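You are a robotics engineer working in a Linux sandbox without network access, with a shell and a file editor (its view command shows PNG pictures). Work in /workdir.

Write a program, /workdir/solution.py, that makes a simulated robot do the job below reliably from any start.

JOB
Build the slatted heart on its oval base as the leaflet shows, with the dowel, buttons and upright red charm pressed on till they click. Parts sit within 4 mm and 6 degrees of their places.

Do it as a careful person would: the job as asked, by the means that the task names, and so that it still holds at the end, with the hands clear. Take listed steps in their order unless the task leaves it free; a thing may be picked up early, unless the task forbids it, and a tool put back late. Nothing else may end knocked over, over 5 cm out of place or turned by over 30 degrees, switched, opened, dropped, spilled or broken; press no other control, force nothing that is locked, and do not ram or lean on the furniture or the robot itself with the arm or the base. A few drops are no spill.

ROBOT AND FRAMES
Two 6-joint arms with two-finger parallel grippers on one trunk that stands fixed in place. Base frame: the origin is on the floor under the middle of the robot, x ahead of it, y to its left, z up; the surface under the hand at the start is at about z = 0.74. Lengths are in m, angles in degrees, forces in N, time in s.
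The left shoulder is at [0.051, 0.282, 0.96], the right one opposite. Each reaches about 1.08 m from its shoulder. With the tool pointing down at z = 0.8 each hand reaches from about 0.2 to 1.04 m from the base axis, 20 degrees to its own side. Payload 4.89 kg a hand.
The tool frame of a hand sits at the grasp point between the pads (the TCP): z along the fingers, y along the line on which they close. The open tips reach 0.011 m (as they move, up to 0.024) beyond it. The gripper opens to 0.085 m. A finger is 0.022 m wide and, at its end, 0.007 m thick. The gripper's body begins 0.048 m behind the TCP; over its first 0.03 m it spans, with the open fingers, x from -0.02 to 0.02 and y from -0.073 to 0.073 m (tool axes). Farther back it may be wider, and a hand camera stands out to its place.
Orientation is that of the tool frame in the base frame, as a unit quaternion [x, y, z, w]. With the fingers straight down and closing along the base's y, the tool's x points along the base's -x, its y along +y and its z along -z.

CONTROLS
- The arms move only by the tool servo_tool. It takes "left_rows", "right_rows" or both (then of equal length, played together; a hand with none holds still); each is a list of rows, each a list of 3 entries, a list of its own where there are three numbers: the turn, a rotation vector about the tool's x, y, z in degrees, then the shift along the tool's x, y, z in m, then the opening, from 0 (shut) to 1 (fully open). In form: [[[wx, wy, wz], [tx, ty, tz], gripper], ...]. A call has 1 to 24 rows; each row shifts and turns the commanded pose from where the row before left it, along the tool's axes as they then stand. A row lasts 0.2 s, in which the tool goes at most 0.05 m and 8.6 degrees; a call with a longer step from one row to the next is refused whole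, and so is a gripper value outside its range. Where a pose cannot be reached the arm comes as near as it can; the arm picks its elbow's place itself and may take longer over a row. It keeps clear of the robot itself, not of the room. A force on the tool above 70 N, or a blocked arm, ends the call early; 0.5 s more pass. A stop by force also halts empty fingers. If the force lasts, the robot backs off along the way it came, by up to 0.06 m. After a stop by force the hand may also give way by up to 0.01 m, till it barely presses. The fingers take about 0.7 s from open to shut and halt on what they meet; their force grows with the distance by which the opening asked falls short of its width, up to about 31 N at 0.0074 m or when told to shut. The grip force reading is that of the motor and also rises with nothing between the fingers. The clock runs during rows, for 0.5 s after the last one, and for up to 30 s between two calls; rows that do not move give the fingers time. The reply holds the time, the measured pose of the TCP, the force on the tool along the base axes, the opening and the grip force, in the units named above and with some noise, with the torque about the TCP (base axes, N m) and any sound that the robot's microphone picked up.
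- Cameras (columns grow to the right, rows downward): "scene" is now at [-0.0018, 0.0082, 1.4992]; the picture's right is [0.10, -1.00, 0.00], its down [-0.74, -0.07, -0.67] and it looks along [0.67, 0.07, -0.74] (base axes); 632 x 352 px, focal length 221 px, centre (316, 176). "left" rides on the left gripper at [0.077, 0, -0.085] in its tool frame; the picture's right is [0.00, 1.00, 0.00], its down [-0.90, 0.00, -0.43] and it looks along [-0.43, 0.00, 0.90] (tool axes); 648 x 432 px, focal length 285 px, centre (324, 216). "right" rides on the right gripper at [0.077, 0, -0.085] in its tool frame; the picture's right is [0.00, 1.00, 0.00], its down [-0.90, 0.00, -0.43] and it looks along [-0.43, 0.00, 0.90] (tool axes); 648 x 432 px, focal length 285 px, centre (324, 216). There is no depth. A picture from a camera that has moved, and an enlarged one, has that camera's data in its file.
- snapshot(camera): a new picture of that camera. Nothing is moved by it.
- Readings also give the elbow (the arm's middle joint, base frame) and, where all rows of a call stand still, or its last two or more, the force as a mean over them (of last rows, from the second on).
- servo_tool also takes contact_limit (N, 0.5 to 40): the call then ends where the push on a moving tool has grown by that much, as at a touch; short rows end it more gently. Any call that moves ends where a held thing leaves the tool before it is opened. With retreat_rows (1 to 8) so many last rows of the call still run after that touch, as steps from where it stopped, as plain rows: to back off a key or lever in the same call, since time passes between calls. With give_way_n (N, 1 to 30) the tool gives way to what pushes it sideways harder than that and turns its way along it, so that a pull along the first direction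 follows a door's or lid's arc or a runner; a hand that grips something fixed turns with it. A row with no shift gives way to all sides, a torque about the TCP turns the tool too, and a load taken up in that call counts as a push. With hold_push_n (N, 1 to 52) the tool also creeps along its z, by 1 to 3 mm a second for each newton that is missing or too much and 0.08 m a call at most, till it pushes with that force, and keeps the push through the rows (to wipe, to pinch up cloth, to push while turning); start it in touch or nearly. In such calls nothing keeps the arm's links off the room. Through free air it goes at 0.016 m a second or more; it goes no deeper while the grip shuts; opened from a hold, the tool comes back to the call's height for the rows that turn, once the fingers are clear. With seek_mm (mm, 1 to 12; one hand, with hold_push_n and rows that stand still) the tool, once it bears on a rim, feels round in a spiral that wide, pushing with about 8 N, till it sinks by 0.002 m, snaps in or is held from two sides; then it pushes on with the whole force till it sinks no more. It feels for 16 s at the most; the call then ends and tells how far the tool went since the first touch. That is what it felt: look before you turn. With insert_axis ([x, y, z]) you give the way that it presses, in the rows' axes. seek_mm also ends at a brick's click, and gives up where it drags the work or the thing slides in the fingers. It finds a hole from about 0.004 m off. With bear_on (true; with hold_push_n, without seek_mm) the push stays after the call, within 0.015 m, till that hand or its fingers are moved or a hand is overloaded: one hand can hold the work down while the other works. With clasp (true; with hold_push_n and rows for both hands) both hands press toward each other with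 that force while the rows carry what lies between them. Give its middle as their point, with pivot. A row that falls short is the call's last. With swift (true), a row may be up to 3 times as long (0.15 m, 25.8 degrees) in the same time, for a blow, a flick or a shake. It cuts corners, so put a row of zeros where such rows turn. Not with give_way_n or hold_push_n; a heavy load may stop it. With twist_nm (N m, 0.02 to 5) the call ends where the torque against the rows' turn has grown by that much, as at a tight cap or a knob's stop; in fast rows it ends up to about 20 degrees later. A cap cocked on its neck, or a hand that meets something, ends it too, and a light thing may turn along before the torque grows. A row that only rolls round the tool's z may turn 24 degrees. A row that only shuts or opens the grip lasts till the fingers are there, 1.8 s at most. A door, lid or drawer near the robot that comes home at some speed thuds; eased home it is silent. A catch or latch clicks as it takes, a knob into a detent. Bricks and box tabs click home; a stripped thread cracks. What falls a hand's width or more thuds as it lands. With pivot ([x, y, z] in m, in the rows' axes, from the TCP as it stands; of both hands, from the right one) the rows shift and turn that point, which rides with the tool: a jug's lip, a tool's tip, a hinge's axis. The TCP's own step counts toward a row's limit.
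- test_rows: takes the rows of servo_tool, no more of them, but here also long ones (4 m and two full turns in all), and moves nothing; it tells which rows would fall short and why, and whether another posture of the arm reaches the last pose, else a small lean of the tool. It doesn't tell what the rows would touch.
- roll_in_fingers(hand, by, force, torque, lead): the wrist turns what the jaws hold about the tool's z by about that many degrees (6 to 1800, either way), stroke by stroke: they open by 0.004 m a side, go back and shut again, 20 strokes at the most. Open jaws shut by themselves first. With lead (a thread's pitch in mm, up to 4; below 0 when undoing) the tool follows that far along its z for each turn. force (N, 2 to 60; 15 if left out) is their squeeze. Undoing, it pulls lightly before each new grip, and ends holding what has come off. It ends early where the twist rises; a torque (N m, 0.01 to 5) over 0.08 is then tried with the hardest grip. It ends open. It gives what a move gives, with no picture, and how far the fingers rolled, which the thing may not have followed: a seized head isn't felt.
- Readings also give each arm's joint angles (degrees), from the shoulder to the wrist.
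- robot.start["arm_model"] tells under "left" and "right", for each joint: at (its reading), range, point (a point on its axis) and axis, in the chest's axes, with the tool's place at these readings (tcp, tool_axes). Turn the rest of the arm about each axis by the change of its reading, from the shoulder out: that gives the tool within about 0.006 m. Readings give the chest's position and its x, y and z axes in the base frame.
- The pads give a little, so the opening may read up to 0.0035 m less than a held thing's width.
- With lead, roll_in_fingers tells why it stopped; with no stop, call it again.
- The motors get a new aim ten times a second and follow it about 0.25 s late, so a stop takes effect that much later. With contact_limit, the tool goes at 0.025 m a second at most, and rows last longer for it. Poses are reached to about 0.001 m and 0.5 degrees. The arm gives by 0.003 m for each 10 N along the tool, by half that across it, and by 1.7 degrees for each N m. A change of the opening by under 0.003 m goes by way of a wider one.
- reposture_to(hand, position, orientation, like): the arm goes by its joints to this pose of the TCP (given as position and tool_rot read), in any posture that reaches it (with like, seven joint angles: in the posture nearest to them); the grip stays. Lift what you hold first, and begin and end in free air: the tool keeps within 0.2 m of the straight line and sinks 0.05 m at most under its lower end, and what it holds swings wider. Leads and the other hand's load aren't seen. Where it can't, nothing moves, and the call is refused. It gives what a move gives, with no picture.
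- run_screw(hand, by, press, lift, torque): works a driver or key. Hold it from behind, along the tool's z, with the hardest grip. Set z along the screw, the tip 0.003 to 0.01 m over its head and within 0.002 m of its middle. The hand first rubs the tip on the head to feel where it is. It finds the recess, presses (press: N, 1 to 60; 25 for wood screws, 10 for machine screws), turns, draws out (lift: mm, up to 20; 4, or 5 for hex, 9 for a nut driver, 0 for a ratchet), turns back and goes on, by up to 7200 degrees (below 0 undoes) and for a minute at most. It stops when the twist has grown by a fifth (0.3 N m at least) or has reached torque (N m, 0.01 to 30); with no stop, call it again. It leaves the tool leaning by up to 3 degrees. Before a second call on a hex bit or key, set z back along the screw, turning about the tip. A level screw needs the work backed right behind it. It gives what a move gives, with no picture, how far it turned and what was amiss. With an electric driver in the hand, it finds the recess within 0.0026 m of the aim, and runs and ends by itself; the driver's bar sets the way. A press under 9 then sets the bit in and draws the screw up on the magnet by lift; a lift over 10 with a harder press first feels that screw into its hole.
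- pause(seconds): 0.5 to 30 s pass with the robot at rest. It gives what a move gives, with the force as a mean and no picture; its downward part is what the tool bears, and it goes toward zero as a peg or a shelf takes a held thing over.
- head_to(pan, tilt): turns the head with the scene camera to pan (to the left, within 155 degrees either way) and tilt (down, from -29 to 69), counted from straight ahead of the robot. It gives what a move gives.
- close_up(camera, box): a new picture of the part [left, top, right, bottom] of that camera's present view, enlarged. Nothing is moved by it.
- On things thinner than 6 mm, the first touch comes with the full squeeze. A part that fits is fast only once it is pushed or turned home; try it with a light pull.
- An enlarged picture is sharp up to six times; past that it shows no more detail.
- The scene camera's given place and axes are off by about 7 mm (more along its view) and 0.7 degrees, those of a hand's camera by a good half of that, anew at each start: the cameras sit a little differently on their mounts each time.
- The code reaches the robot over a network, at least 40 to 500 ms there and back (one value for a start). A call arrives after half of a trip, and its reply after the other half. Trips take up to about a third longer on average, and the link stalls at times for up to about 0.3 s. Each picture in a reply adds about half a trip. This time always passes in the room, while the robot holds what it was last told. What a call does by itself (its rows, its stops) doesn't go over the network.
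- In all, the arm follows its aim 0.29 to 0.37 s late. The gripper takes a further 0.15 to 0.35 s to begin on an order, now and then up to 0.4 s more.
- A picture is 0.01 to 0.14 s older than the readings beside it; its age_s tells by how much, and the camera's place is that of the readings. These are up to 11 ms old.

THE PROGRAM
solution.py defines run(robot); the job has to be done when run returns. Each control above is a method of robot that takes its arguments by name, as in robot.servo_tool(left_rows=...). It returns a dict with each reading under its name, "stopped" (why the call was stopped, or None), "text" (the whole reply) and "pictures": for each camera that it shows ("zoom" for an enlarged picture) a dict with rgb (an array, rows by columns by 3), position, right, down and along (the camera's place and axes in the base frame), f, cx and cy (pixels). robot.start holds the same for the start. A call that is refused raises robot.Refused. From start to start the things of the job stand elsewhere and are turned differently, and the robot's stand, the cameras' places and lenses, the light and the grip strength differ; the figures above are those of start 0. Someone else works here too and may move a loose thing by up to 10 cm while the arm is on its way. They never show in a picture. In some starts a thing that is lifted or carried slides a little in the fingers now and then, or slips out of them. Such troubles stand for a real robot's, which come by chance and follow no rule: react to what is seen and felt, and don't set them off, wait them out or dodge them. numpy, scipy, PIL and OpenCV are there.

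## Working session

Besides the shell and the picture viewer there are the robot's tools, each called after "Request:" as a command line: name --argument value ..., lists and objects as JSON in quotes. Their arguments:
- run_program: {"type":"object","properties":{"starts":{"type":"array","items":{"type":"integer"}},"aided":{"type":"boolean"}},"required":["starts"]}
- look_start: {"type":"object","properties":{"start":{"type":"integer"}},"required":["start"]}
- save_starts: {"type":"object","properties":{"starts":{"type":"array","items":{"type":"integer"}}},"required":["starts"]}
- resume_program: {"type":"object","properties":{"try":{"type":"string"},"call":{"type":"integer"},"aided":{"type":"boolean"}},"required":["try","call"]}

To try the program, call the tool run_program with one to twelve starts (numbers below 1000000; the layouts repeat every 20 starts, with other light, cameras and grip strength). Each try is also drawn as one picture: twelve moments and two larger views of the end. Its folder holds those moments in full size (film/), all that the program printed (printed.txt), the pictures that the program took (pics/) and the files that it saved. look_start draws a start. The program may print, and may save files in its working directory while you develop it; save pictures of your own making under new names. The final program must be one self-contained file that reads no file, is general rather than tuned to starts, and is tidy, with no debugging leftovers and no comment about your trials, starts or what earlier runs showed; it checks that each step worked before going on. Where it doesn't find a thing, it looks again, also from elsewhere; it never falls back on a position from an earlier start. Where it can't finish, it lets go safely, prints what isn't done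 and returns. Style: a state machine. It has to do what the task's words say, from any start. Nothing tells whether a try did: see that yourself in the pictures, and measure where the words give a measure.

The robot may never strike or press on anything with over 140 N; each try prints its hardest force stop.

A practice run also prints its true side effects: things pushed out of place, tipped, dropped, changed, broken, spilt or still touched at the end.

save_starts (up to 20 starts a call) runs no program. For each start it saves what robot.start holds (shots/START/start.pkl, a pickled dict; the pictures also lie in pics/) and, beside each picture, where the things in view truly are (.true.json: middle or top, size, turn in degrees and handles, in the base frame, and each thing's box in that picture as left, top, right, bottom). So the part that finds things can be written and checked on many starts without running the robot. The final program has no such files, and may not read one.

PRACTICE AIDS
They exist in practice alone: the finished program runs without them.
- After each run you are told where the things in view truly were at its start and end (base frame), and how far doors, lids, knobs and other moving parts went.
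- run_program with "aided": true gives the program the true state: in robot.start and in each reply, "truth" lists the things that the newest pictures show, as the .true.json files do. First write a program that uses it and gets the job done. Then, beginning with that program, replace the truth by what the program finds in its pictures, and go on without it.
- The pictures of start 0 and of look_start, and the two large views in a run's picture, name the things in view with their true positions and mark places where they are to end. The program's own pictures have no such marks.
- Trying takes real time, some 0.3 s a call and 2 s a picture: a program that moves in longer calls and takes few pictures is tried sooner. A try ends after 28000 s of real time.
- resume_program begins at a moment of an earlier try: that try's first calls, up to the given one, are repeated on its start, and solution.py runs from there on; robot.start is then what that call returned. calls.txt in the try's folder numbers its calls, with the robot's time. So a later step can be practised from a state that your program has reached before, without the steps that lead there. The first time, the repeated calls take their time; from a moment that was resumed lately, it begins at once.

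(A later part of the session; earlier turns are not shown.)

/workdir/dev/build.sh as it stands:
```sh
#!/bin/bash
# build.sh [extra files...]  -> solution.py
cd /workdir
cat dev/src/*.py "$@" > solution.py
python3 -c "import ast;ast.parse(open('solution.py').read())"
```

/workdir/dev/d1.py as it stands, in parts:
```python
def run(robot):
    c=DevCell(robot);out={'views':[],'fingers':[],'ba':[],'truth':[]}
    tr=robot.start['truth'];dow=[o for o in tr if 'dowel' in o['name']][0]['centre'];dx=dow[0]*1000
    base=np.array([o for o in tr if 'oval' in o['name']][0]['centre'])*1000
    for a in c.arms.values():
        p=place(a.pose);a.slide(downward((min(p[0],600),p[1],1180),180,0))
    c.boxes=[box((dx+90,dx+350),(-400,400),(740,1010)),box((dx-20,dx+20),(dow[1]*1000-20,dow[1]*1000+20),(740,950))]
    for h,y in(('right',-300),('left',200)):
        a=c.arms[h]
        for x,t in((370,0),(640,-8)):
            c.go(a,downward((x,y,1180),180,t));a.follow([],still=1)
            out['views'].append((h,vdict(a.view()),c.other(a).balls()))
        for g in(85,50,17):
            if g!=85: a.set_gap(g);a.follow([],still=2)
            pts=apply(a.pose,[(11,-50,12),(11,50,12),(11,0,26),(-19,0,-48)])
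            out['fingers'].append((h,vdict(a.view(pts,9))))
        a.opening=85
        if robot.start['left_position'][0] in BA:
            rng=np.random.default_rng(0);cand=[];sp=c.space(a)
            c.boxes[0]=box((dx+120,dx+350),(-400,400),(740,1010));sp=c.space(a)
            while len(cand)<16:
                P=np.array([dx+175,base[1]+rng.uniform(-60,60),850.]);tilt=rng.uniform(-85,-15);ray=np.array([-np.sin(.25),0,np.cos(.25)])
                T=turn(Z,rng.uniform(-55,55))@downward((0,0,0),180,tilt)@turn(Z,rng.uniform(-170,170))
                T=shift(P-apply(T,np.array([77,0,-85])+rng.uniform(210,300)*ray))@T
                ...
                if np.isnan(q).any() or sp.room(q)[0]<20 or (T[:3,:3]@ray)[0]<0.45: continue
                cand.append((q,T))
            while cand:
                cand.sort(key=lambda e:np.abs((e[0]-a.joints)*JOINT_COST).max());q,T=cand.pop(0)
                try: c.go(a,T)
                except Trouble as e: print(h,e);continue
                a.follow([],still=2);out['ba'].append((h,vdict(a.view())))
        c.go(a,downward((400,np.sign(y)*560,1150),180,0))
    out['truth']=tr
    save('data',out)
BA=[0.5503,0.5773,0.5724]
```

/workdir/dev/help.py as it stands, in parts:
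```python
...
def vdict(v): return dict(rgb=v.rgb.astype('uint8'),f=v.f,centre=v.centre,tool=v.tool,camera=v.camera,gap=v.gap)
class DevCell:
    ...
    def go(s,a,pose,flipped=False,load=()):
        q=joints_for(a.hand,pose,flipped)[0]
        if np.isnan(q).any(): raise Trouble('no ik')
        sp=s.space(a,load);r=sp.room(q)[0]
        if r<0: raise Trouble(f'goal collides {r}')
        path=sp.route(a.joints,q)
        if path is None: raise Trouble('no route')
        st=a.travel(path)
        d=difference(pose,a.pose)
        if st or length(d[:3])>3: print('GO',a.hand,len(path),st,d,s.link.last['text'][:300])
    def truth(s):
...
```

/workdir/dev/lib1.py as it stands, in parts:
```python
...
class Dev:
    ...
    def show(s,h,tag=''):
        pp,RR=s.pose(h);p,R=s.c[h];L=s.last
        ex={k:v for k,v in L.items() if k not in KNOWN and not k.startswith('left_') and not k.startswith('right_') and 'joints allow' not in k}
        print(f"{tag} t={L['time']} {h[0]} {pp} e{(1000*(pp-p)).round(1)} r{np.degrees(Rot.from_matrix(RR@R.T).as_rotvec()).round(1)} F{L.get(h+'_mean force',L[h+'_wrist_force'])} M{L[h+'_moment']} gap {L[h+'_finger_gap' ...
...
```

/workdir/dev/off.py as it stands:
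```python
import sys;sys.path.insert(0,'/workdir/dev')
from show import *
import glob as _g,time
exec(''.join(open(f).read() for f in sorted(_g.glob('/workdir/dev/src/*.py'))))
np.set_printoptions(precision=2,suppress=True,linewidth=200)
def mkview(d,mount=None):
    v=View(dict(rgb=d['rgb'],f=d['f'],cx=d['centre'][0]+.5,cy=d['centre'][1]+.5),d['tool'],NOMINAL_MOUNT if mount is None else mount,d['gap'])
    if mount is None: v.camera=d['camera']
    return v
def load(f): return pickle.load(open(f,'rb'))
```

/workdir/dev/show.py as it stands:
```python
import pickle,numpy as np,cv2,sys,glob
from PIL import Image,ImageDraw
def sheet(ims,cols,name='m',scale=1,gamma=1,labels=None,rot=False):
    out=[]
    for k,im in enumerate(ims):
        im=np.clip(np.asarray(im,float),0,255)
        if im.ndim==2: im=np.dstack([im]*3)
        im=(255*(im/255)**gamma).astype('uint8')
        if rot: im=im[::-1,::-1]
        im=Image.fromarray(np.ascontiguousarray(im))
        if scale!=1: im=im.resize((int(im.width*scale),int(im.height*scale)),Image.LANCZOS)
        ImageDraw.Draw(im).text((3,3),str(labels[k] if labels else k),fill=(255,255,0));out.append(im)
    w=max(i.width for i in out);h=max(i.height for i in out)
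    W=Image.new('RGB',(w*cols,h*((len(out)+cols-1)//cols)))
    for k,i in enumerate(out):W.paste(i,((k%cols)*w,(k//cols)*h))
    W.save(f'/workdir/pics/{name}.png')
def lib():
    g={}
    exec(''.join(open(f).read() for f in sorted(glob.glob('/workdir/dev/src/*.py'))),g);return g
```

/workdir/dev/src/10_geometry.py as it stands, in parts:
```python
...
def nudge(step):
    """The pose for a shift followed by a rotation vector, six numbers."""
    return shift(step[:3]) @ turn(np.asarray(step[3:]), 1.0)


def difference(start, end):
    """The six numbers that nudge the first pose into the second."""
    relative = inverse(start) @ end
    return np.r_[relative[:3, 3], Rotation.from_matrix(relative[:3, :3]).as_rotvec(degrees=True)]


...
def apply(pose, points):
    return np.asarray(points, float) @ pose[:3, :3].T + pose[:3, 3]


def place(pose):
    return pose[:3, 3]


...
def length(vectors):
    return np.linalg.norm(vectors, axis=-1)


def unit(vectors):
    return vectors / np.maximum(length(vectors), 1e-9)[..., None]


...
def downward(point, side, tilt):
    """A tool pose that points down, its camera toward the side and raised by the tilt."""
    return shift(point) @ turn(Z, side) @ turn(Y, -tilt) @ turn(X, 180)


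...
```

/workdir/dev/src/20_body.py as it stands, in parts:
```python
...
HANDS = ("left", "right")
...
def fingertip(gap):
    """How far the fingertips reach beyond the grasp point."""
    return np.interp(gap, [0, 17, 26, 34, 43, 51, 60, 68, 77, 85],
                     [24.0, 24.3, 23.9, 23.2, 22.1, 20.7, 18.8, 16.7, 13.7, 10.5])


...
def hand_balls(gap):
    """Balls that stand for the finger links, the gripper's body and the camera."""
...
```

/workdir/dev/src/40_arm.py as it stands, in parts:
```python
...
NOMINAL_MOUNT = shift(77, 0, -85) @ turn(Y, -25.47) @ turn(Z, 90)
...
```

```bash
cd /workdir; cat > dev/ba2.py <<'E'
exec(open('/workdir/dev/off.py').read())
from scipy.optimize import least_squares
sift=cv2.SIFT_create(contrastThreshold=0.02,enable_precise_upscale=True)
CAL={}
for st in (1,2,13):
  D=load(f'runs/014_start{st}/data.pkl')
  print([place(v['tool']).round(1) for h,v,b in D['views']])
  for hand in HANDS:
    V=[]
    for h,d in D['ba']:
        if h!=hand: continue
        k,de=sift.detectAndCompute(cv2.cvtColor(d['rgb'],cv2.COLOR_RGB2GRAY),None)
        uv=np.array([x.pt for x in k])
        V.append((d['tool'],np.c_[(uv-d['centre'])/d['f'],np.ones(len(uv))],de))
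    M=[]
    for i in range(len(V)):
        for j in range(i):
            for a,b in cv2.BFMatcher().knnMatch(V[i][2],V[j][2],k=2):
                if a.distance<0.7*b.distance: M.append((i,j,*V[i][1][a.queryIdx],*V[j][1][a.trainIdx]))
    M=np.array(M);TT=np.array([v[0] for v in V])
    def res(x,M,dep=False):
        I=M[:,0].astype(int);J=M[:,1].astype(int)
        C=TT@(NOMINAL_MOUNT@nudge(x[:6]))
        def und(a):
            if len(x)==6:return a
            a=a.copy();r2=(a[:,:2]**2).sum(1,keepdims=True);a[:,:2]*=1+x[6]/100+x[7]/100*r2;return a
        a=unit(np.einsum('nij,nj->ni',C[I,:3,:3],und(M[:,2:5])));b=unit(np.einsum('nij,nj->ni',C[J,:3,:3],und(M[:,5:8])))
        base=C[J,:3,3]-C[I,:3,3];n=np.cross(a,b);nn=length(n)
        s=(np.cross(base,b)*n).sum(1)/nn**2;t=(np.cross(base,a)*n).sum(1)/nn**2
        if dep:return s,t
        return (base*n).sum(1)/nn/np.hypot(s,t)*285
    s,t=res(np.zeros(6),M,True);r=res(np.zeros(6),M)
    M=M[(s>140)&(t>140)&(s<700)&(t<700)&(abs(r)<10)]
    for n in(8,6):
        o=least_squares(res,np.zeros(n),args=(M,),loss='cauchy',f_scale=0.3)
        print(st,hand,len(V),len(M),o.x,np.median(abs(o.fun)).round(3))
    CAL[st,hand]=o.x;sub=[]
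    for k in range(6):
        keep=np.random.rand(len(V))<0.6
        m=M[keep[M[:,0].astype(int)]&keep[M[:,1].astype(int)]]
        sub.append(least_squares(res,o.x,args=(m,),loss='cauchy',f_scale=0.3).x)
    print('     sd of subsets',np.std(sub,0))
pickle.dump(CAL,open('dev/cal_ba.pkl','wb'))
E
python3 dev/ba2.py
```

```text
[array([ 368.7, -298.5, 1179.9]), array([ 639.8, -298.6, 1181.2]), array([ 372.9,  197.6, 1180.6]), array([ 641.1,  200.8, 1179.9])]
1 left 16 20588 [-0.25  0.22 -6.24  0.05 -0.51  0.25 -0.08 -0.03] 0.151
1 left 16 20588 [-0.25  0.2  -5.99  0.04 -0.51  0.25] 0.151
     sd of subsets [0.12 0.34 0.23 0.06 0.02 0.08]
1 right 16 13520 [-3.93 -0.79 -0.35 -0.   -0.3  -0.58 -0.15 -0.08] 0.176
1 right 16 13520 [-3.93 -0.82  0.07 -0.01 -0.3  -0.58] 0.176
     sd of subsets [0.09 0.17 0.2  0.03 0.02 0.02]
[array([ 369.3, -300. , 1180.5]), array([ 639.5, -299.5, 1180.8]), array([ 369.5,  198.5, 1180.9]), array([ 641. ,  199.7, 1178.6])]
2 left 16 12400 [-0.06 -3.38 -1.48  0.11 -0.12  0.23 -0.11 -0.02] 0.194
2 left 16 12400 [-0.07 -3.39 -1.23  0.11 -0.12  0.23] 0.194
     sd of subsets [0.11 0.27 1.19 0.01 0.04 0.06]
2 right 16 9452 [-1.67  0.64  2.69 -0.25 -0.13 -0.36 -0.14 -0.3 ] 0.195
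2 right 16 9452 [-1.66  0.59  3.32 -0.26 -0.13 -0.35] 0.196
     sd of subsets [0.06 0.07 0.47 0.01 0.02 0.16]
[array([ 370.9, -300.3, 1180.6]), array([ 639.4, -298.3, 1180.5]), array([ 368.4,  200.5, 1175.7]), array([ 639. ,  200.2, 1181.4])]
13 left 16 7274 [-4.22  0.81 -1.14  0.02 -0.21 -0.15 -0.08  0.01] 0.16
13 left 16 7274 [-4.21  0.82 -0.98  0.02 -0.21 -0.15] 0.16
     sd of subsets [0.07 0.09 0.13 0.02 0.02 0.02]
13 right 16 17605 [ 1.03 -2.86  3.41 -0.28  0.81 -0.14  0.09 -0.12] 0.167
13 right 16 17605 [ 1.03 -2.91  3.35 -0.29  0.81 -0.14] 0.169
     sd of subsets [0.12 0.1  0.26 0.01 0.03 0.06]
```

```bash
cd /workdir; cat > dev/src/25_shapes.py <<'E'
# ------------------------------------------------ shapes, as a camera sees them

def circle(radius, x=0.0, y=0.0, start=0.0, end=360.0, count=32):
    angles = np.radians(np.linspace(start, end, count, endpoint=end - start != 360))
    return np.c_[x + radius * np.cos(angles), y + radius * np.sin(angles)]


def rectangle(x, y):
    return np.array([(x[0], y[0]), (x[1], y[0]), (x[1], y[1]), (x[0], y[1])], float)


def mirrored(right_half):
    right_half = np.array(right_half, float)
    return np.vstack([right_half, right_half[right_half[:, 0] > 0][::-1] * (-1, 1)])


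def at_height(outline, z):
    return np.c_[outline, np.full(len(outline), float(z))]


def sides_of(ring):
    return np.stack([ring, np.roll(ring, -1, 0)], 1)


class Prism:
    """An outline with holes, drawn out along z."""

    def __init__(self, outline, bottom, top, holes=()):
        self.lower = [at_height(ring, bottom) for ring in (outline, *holes)]
        self.upper = [at_height(ring, top) for ring in (outline, *holes)]
        low, high = (np.vstack([sides_of(ring) for ring in rings]) for rings in (self.lower, self.upper))
        self.walls = np.concatenate([low, high[:, ::-1]], 1)
        self.edges = np.vstack([low, high, np.stack([low[:, 0], high[:, 0]], 1)])
        self.points = np.vstack([self.lower[0], self.upper[0]])

    def draw(self, canvas, project, value):
        """Paints the shape and returns the edges that may lie on its outline."""
        for rings in (self.lower, self.upper):
            cv2.fillPoly(canvas, [project(ring) for ring in rings], value, shift=3)
        for wall in project(self.walls):
            cv2.fillConvexPoly(canvas, wall, value, shift=3)
        return self.edges


class Lump:
    """The convex hull of some points."""

    def __init__(self, points):
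        self.points = np.array(points, float)

    def draw(self, canvas, project, value):
        pixels = project(self.points)
        hull = cv2.convexHull(pixels, returnPoints=False)[:, 0]
        cv2.fillConvexPoly(canvas, pixels[hull], value, shift=3)
        return sides_of(self.points[hull])


class Wire:
    """Edges that always show."""

    def __init__(self, edges):
        self.edges = np.array(edges, float)
        self.points = self.edges.reshape(-1, 3)

    def draw(self, canvas, project, value):
        return self.edges


def turned(profile, x=0.0, y=0.0, count=40):
    """A convex shape of revolution from its (radius, height) profile."""
    return Lump(np.vstack([at_height(circle(radius, x, y, count=count), z) for radius, z in profile]))


def block(x, y, z):
    return Lump(list(itertools.product(x, y, z)))


@dataclass
class Layer:
    """Shapes of one colour. Later layers of a list hide earlier ones."""
    shapes: list
    pose: np.ndarray = field(default_factory=lambda: np.eye(4))
    counts: bool = True

    def moved(self, pose, counts=True):
        return Layer(self.shapes, pose @ self.pose, self.counts and counts)


def points_of(layers):
    return np.vstack([apply(layer.pose, shape.points) for layer in layers for shape in layer.shapes])


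E
cat >> dev/src/30_vision.py <<'E'
def draw(view, layers, pose):
    """A map of which layer shows where, at twice the picture's size, and each layer's edges."""
    canvas = np.zeros(2 * view.size[::-1], np.uint8)
    edges = []
    for number, layer in enumerate(layers, 1):
        def project(points, world=pose @ layer.pose):
            return np.clip(16 * view.project(apply(world, points)) + 4, -3e5, 3e5).round().astype(np.int32)
        found = np.vstack([shape.draw(canvas, project, number) for shape in layer.shapes])
        edges.append(apply(layer.pose, found))
    return canvas, edges


def draw_balls(view, balls, canvas):
    scale = len(canvas) / view.size[1]
    for pixel, depth, radius in zip(view.project(balls[:, :3]), view.depth(balls[:, :3]), balls[:, 3]):
        if depth > radius + 10 and np.abs(pixel).max() < 5000:
            centre = tuple(int(v) for v in pixel * scale)
            cv2.circle(canvas, centre, int(scale * view.f * radius / depth), 255, -1)
    return canvas


def gripper_cover(view):
    """Where the camera's own gripper hides the scene, at twice the picture's size."""
    tip, shapes = fingertip(view.gap), []
    for side in (-1, 1):
        pad = side * (view.gap / 2 + np.array([-0.6, 7.7, 14.0]))
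        shapes += [block((-11.6, 11.6), pad[:2], (tip - 39, tip + 0.6)),
                   block((-9, 9), pad[1:], (tip - 42, tip - 2.5))]
    canvas = draw(view, [Layer(shapes)], view.tool)[0] * np.uint8(255)
    balls = hand_balls(view.gap)
    balls = balls[balls[:, 0] < 30] + (0, 0, 0, 1.5)
    return draw_balls(view, np.c_[apply(view.tool, balls[:, :3]), balls[:, 3]], canvas)


def pick_out(image, pixels):
    """The image's values at these places."""
    where = np.ascontiguousarray(pixels, np.float32).reshape(len(pixels), -1, 2)
    values = cv2.remap(image, where, None, cv2.INTER_LINEAR, borderMode=cv2.BORDER_REPLICATE)
    return values.reshape(np.shape(pixels)[:-1] + image.shape[2:])


def outline_samples(view, layers, pose, cover):
    """Points of the model on outlines that show in the picture, with their normals there."""
    canvas, edges = draw(view, layers, pose)
    if cover is not None:
        canvas = np.maximum(canvas, cover)
    points, normals = [np.zeros((0, 3))], [np.zeros((0, 2))]
    for number, (layer, ends) in enumerate(zip(layers, edges), 1):
        ends = ends[(view.depth(apply(pose, ends)) > 30).all(1)]
        if not layer.counts or not len(ends):
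            continue
        along = np.diff(view.project(apply(pose, ends)), axis=1)[:, 0]
        marks = np.r_[0, np.cumsum(length(along))]
        steps = np.arange(1.5, marks[-1], 3.0)
        edge = np.searchsorted(marks, steps) - 1
        share = (steps - marks[edge]) / (marks[edge + 1] - marks[edge])
        point = ends[edge, 0] + share[:, None] * (ends[edge, 1] - ends[edge, 0])
        normal = unit(along[edge])[:, ::-1] * (1, -1)
        pixel = view.project(apply(pose, point))
        inside = ((pixel > 3) & (pixel < view.size - 4)).all(1)
        point, normal, pixel = point[inside], normal[inside], pixel[inside]
        near, far = (canvas[tuple((2 * pixel + 1 + side * normal).astype(int).T[::-1])] for side in (-2, 2))
        shows = (np.maximum(near, far) == number) & (near != far)
        if isinstance(layer.shapes[0], Wire):
            shows = np.maximum(near, far) < number
        points.append(point[shows])
        normals.append((normal * np.where(far > near, -1, 1)[:, None])[shows])
    return np.vstack(points), np.vstack(normals)


def best_offset(view, pixels, normals, radius):
    """The shift in the picture that lays the outline best on edges."""
    step = max(1.0, radius / 14)
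    blurred = cv2.GaussianBlur(view.rgb, (0, 0), step)
    thin = max(1, len(pixels) // 200)
    ticks = np.arange(-radius, radius + 0.1, step)
    offsets = np.array(list(itertools.product(ticks, ticks)))
    spots = pixels[::thin, None] + offsets
    across = step * normals[::thin, None]
    contrast = length(pick_out(blurred, spots + across) - pick_out(blurred, spots - across))
    worth = np.sqrt(np.minimum(contrast, 60)).mean(0)
    return offsets[np.argmax(worth * (1 - 0.1 * (length(offsets) / radius) ** 2))]


def nearest_edges(image, pixels, normals, radius):
    """How far along each normal the likeliest edge lies, and its contrast."""
    ticks = np.arange(-np.ceil(radius) - 2, np.ceil(radius) + 3)
    spots = pixels[:, None] + ticks[:, None] * normals[:, None]
    sideways = 1.5 * normals[:, None, ::-1] * (1, -1)
    profile = sum(pick_out(image, spots + k * sideways) for k in (-1, 0, 1)) / 3
    slope = length(profile[:, 2:] - profile[:, :-2])
    before, peak, after = slope[:, :-2], slope[:, 1:-1], slope[:, 2:]
    worth = np.sqrt(peak) * ((peak >= before) & (peak > after)) * np.exp(-0.7 * (ticks[2:-2] / radius) ** 2)
    best = np.arange(len(pixels)), worth.argmax(1)
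    fine = (after - before)[best] / np.maximum(2 * (2 * peak - before - after)[best], 1e-6)
    found = worth[best] > 0
    return ticks[2:-2][best[1]] + np.where(found, fine, 0), peak[best] * found


@dataclass
class Fit:
    pose: np.ndarray
    support: float
    doubt: np.ndarray


def fit(sights, guess, spread, search=0.0, reach=1.5):
    """Moves a model till its outlines lie on the edges in some pictures.

    Each sight is (view, layers, cover). The spread says how far the pose may be from the
    guess, along and about the model's own axes. The result's support is the share of the
    outline that lies on edges, its doubt the remaining uncertainty along the same axes.
    """
    images = [cv2.GaussianBlur(view.rgb, (0, 0), 0.9) for view, _, _ in sights]
    stiffness = np.diag(1 / np.maximum(np.asarray(spread, float), 1e-3) ** 2)
    pose, result = guess, Fit(guess, 0.0, np.asarray(spread, float))
    rounds = [None] * (search > 0) + [reach, reach, reach / 2, reach / 2, 0.45, 0.3, 0.3]
    for radius in rounds:
        rows, misses, contrasts, limits = [], [], [], []
        for (view, layers, cover), image in zip(sights, images):
            points, normals = outline_samples(view, layers, pose, cover)
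            if len(points) < 12:
                continue
            world = apply(pose, points)
            pixels, scale = view.project(world), view.f / view.depth(world)
            limit = max(2.0, (radius or search) * np.median(scale))
            if radius is None:
                miss = normals @ best_offset(view, pixels, normals, limit)
                contrast, limit = np.full(len(miss), 20.0), 1000.0
            else:
                miss, contrast = nearest_edges(image, pixels, normals, limit)
            outward = np.c_[normals, -(normals * (pixels - view.centre)).sum(1) / view.f] * scale[:, None]
            outward = outward @ view.camera[:3, :3].T @ pose[:3, :3]
            rows.append(np.c_[outward, np.radians(np.cross(points, outward))])
            misses.append(miss)
            contrasts.append(contrast)
            limits.append(np.full(len(miss), limit))
        if not rows:
            return Fit(guess, 0.0, result.doubt)
        rows = np.vstack(rows)
        miss, contrast, limit = map(np.concatenate, (misses, contrasts, limits))
        step = np.zeros(6)
        for tolerance in (1.0, 0.6, 0.4, 0.3):
            weight = np.clip((contrast - 2) / 12, 0, 1) / (1 + ((miss - rows @ step) / (tolerance * limit)) ** 2) ** 2
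            weight *= 0.5 / np.minimum(limit / 2, 4)
            normal_matrix = rows.T @ (rows * weight[:, None]) + stiffness
            step = np.linalg.solve(normal_matrix, rows.T @ (weight * miss) - stiffness @ difference(guess, pose))
        pose = pose @ nudge(step)
        on_edge = (contrast > 4) & (np.abs(miss - rows @ step) < 0.6 * limit)
        result = Fit(pose, float(on_edge.mean()), np.sqrt(np.diag(np.linalg.inv(normal_matrix))))
    return result


E
cat >> dev/off.py <<'E'
def overlay(view,layers,pose,cover=None,gamma=.7,up=1):
    im=(255*(view.rgb/255)**gamma).astype('uint8')
    if up!=1: im=cv2.resize(im,None,fx=up,fy=up,interpolation=cv2.INTER_CUBIC)
    P,N=outline_samples(view,layers,pose,cover)
    if len(P):
        px=view.project(apply(pose,P));m,c=nearest_edges(cv2.GaussianBlur(view.rgb,(0,0),.9),px,N,3)
        for p,mm,cc in zip((px+.5)*up-.5,m,c):
            im[min(int(round(p[1])),im.shape[0]-1),min(int(round(p[0])),im.shape[1]-1)]=(0,255,0) if abs(mm)<1 and cc>4 else (255,0,255)
    return im
E
cat > dev/fing1.py <<'E'
exec(open('/workdir/dev/off.py').read())
CAL=load('dev/cal_ba.pkl')
def wires(gap,P):
    t=fingertip(gap);E=[]
    for s in(-1,1):
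        y=lambda d:s*(gap/2+d)
        E+=[[(-11,y(0),t-36),(-11,y(0),t-5)],[(-7,y(0),t),(7,y(0),t)],[(10.4,y(1),t-.9),(10.4,y(6),t-.9)],
            [(11,y(7),t-34),(11,y(7),t-5)],[(11,y(2),t-34),(11,y(2),t-5)],[(11,y(2.5),t-37.5),(11,y(6.5),t-37.5)],
            [(-19,s*7,-48),(-19,s*13,-48)]]
    return [Layer([Wire(E)])]
ims=[]
for st,hand in((1,'left'),(13,'right')):
    D=load(f'runs/014_start{st}/data.pkl')
    for h,d in D['fingers']:
        if h!=hand: continue
        v=mkview(d,NOMINAL_MOUNT@nudge(CAL[st,h]));print(v.gap,v.f)
        ims.append(overlay(v,wires(v.gap,0),v.tool,up=1.5,gamma=.55))
sheet([ims[i] for i in(0,3,1,4,2,5)],2,rot=True)
E
python3 dev/fing1.py
```

```text
85.1 585.5
50.4 585.5
17.2 585.5
85.1 585.5
50.4 585.5
17.2 585.5
```

View /workdir/pics/m.png

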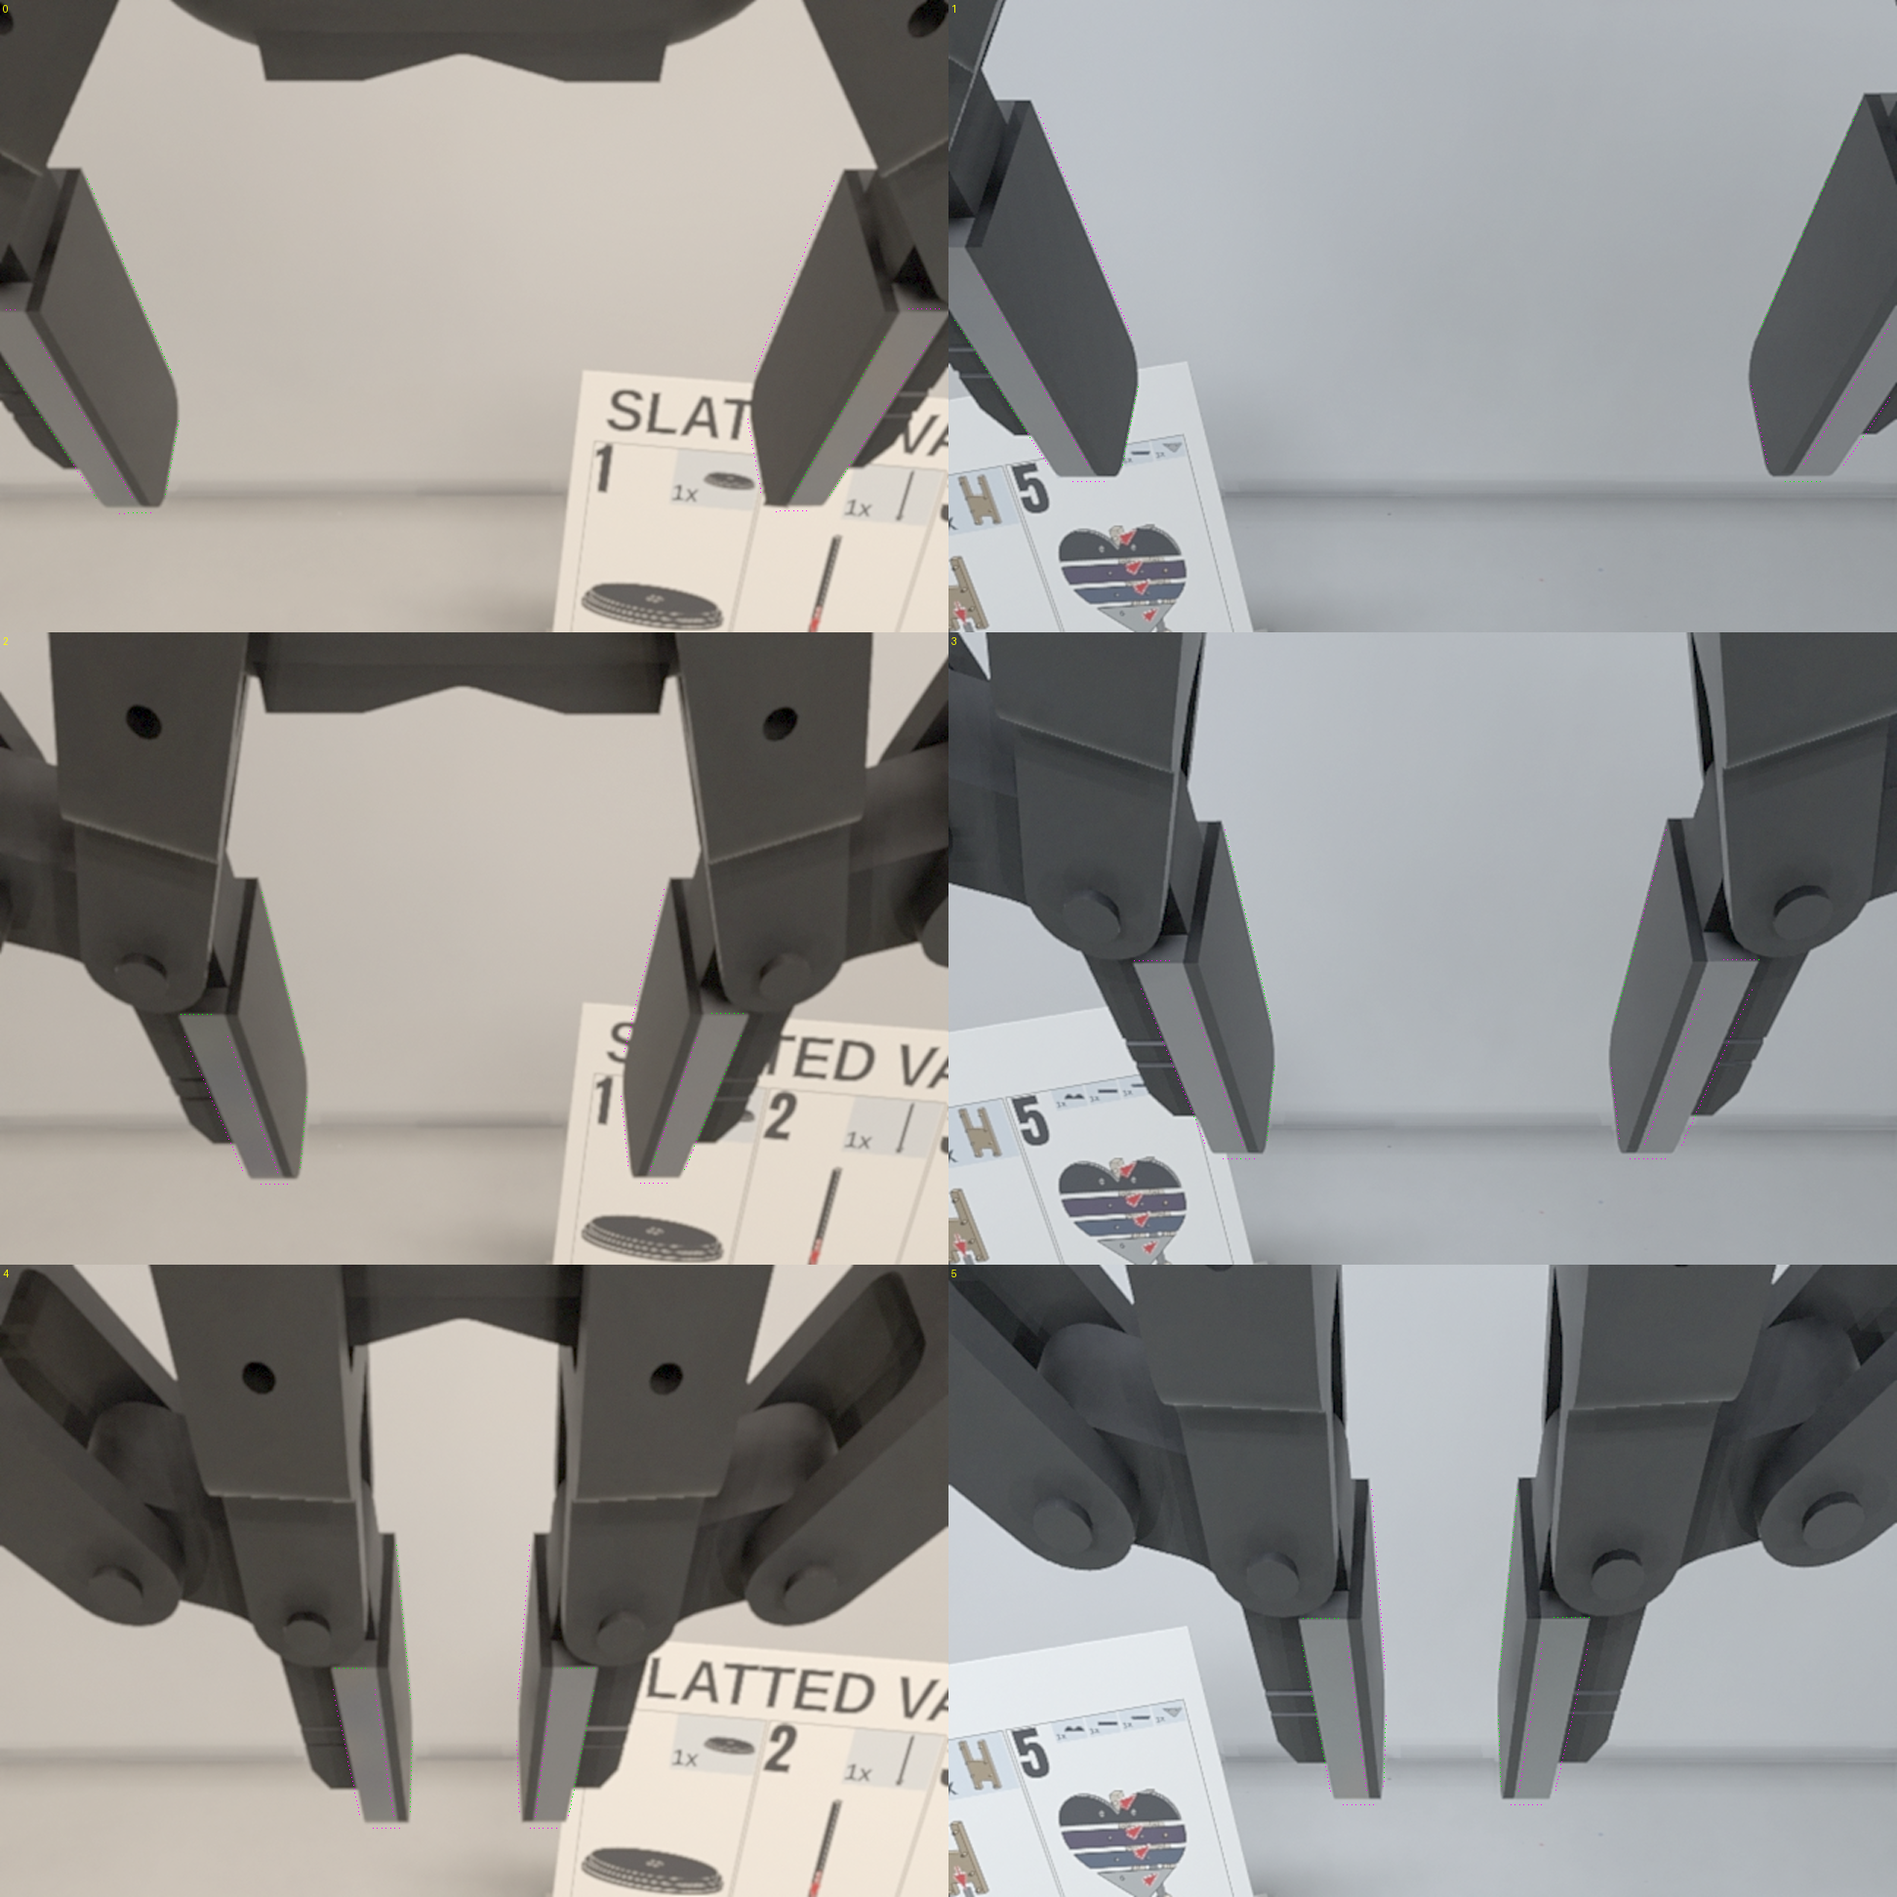

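```bash
cd /workdir; python3 - <<'E'
p='dev/d1.py';s=open(p).read()
s=s.replace("((370,0),(640,-8))","((370,0),(640,-8),(720,-22))").replace("(('right',-300),('left',200))","(('right',-260),('left',200))")
s=s.replace("downward((x,y,1180),180,t)","downward((x,y,1180 if x<700 else 1150),180,t)")
s=s.replace("""pts=apply(a.pose,[(11,-50,12),(11,50,12),(11,0,26),(-19,0,-48)])
            out['fingers'].append((h,vdict(a.view(pts,9))))""","""pts=apply(a.pose,[(11,-50,-25),(11,50,-25),(11,0,26),(-19,0,-48)])
            out['fingers'].append((h,vdict(a.view(pts,8))))""")
s=s.replace("BA=[0.5503,0.5773,0.5724]","BA=[0.4937,0.5497]")
s=s.replace("    for h,y in","    R=c.arms['right'];L=c.arms['left'];c.go(L,downward((400,560,1150),180,0))\n    for h,y in")
s=s.replace("out['truth']=tr","out['truth']=tr;print('ok')")
open(p,'w').write(s)
p='dev/help.py';s=open(p).read()
s=s.replace("print('GO',a.hand,len(path),st,d,s.link.last['text'][:300])","print('GO',a.hand,len(path),st,d[:3],a.joints-q)")
open(p,'w').write(s)
E
dev/build.sh dev/help.py dev/d1.py
```

```text
(no output)
```

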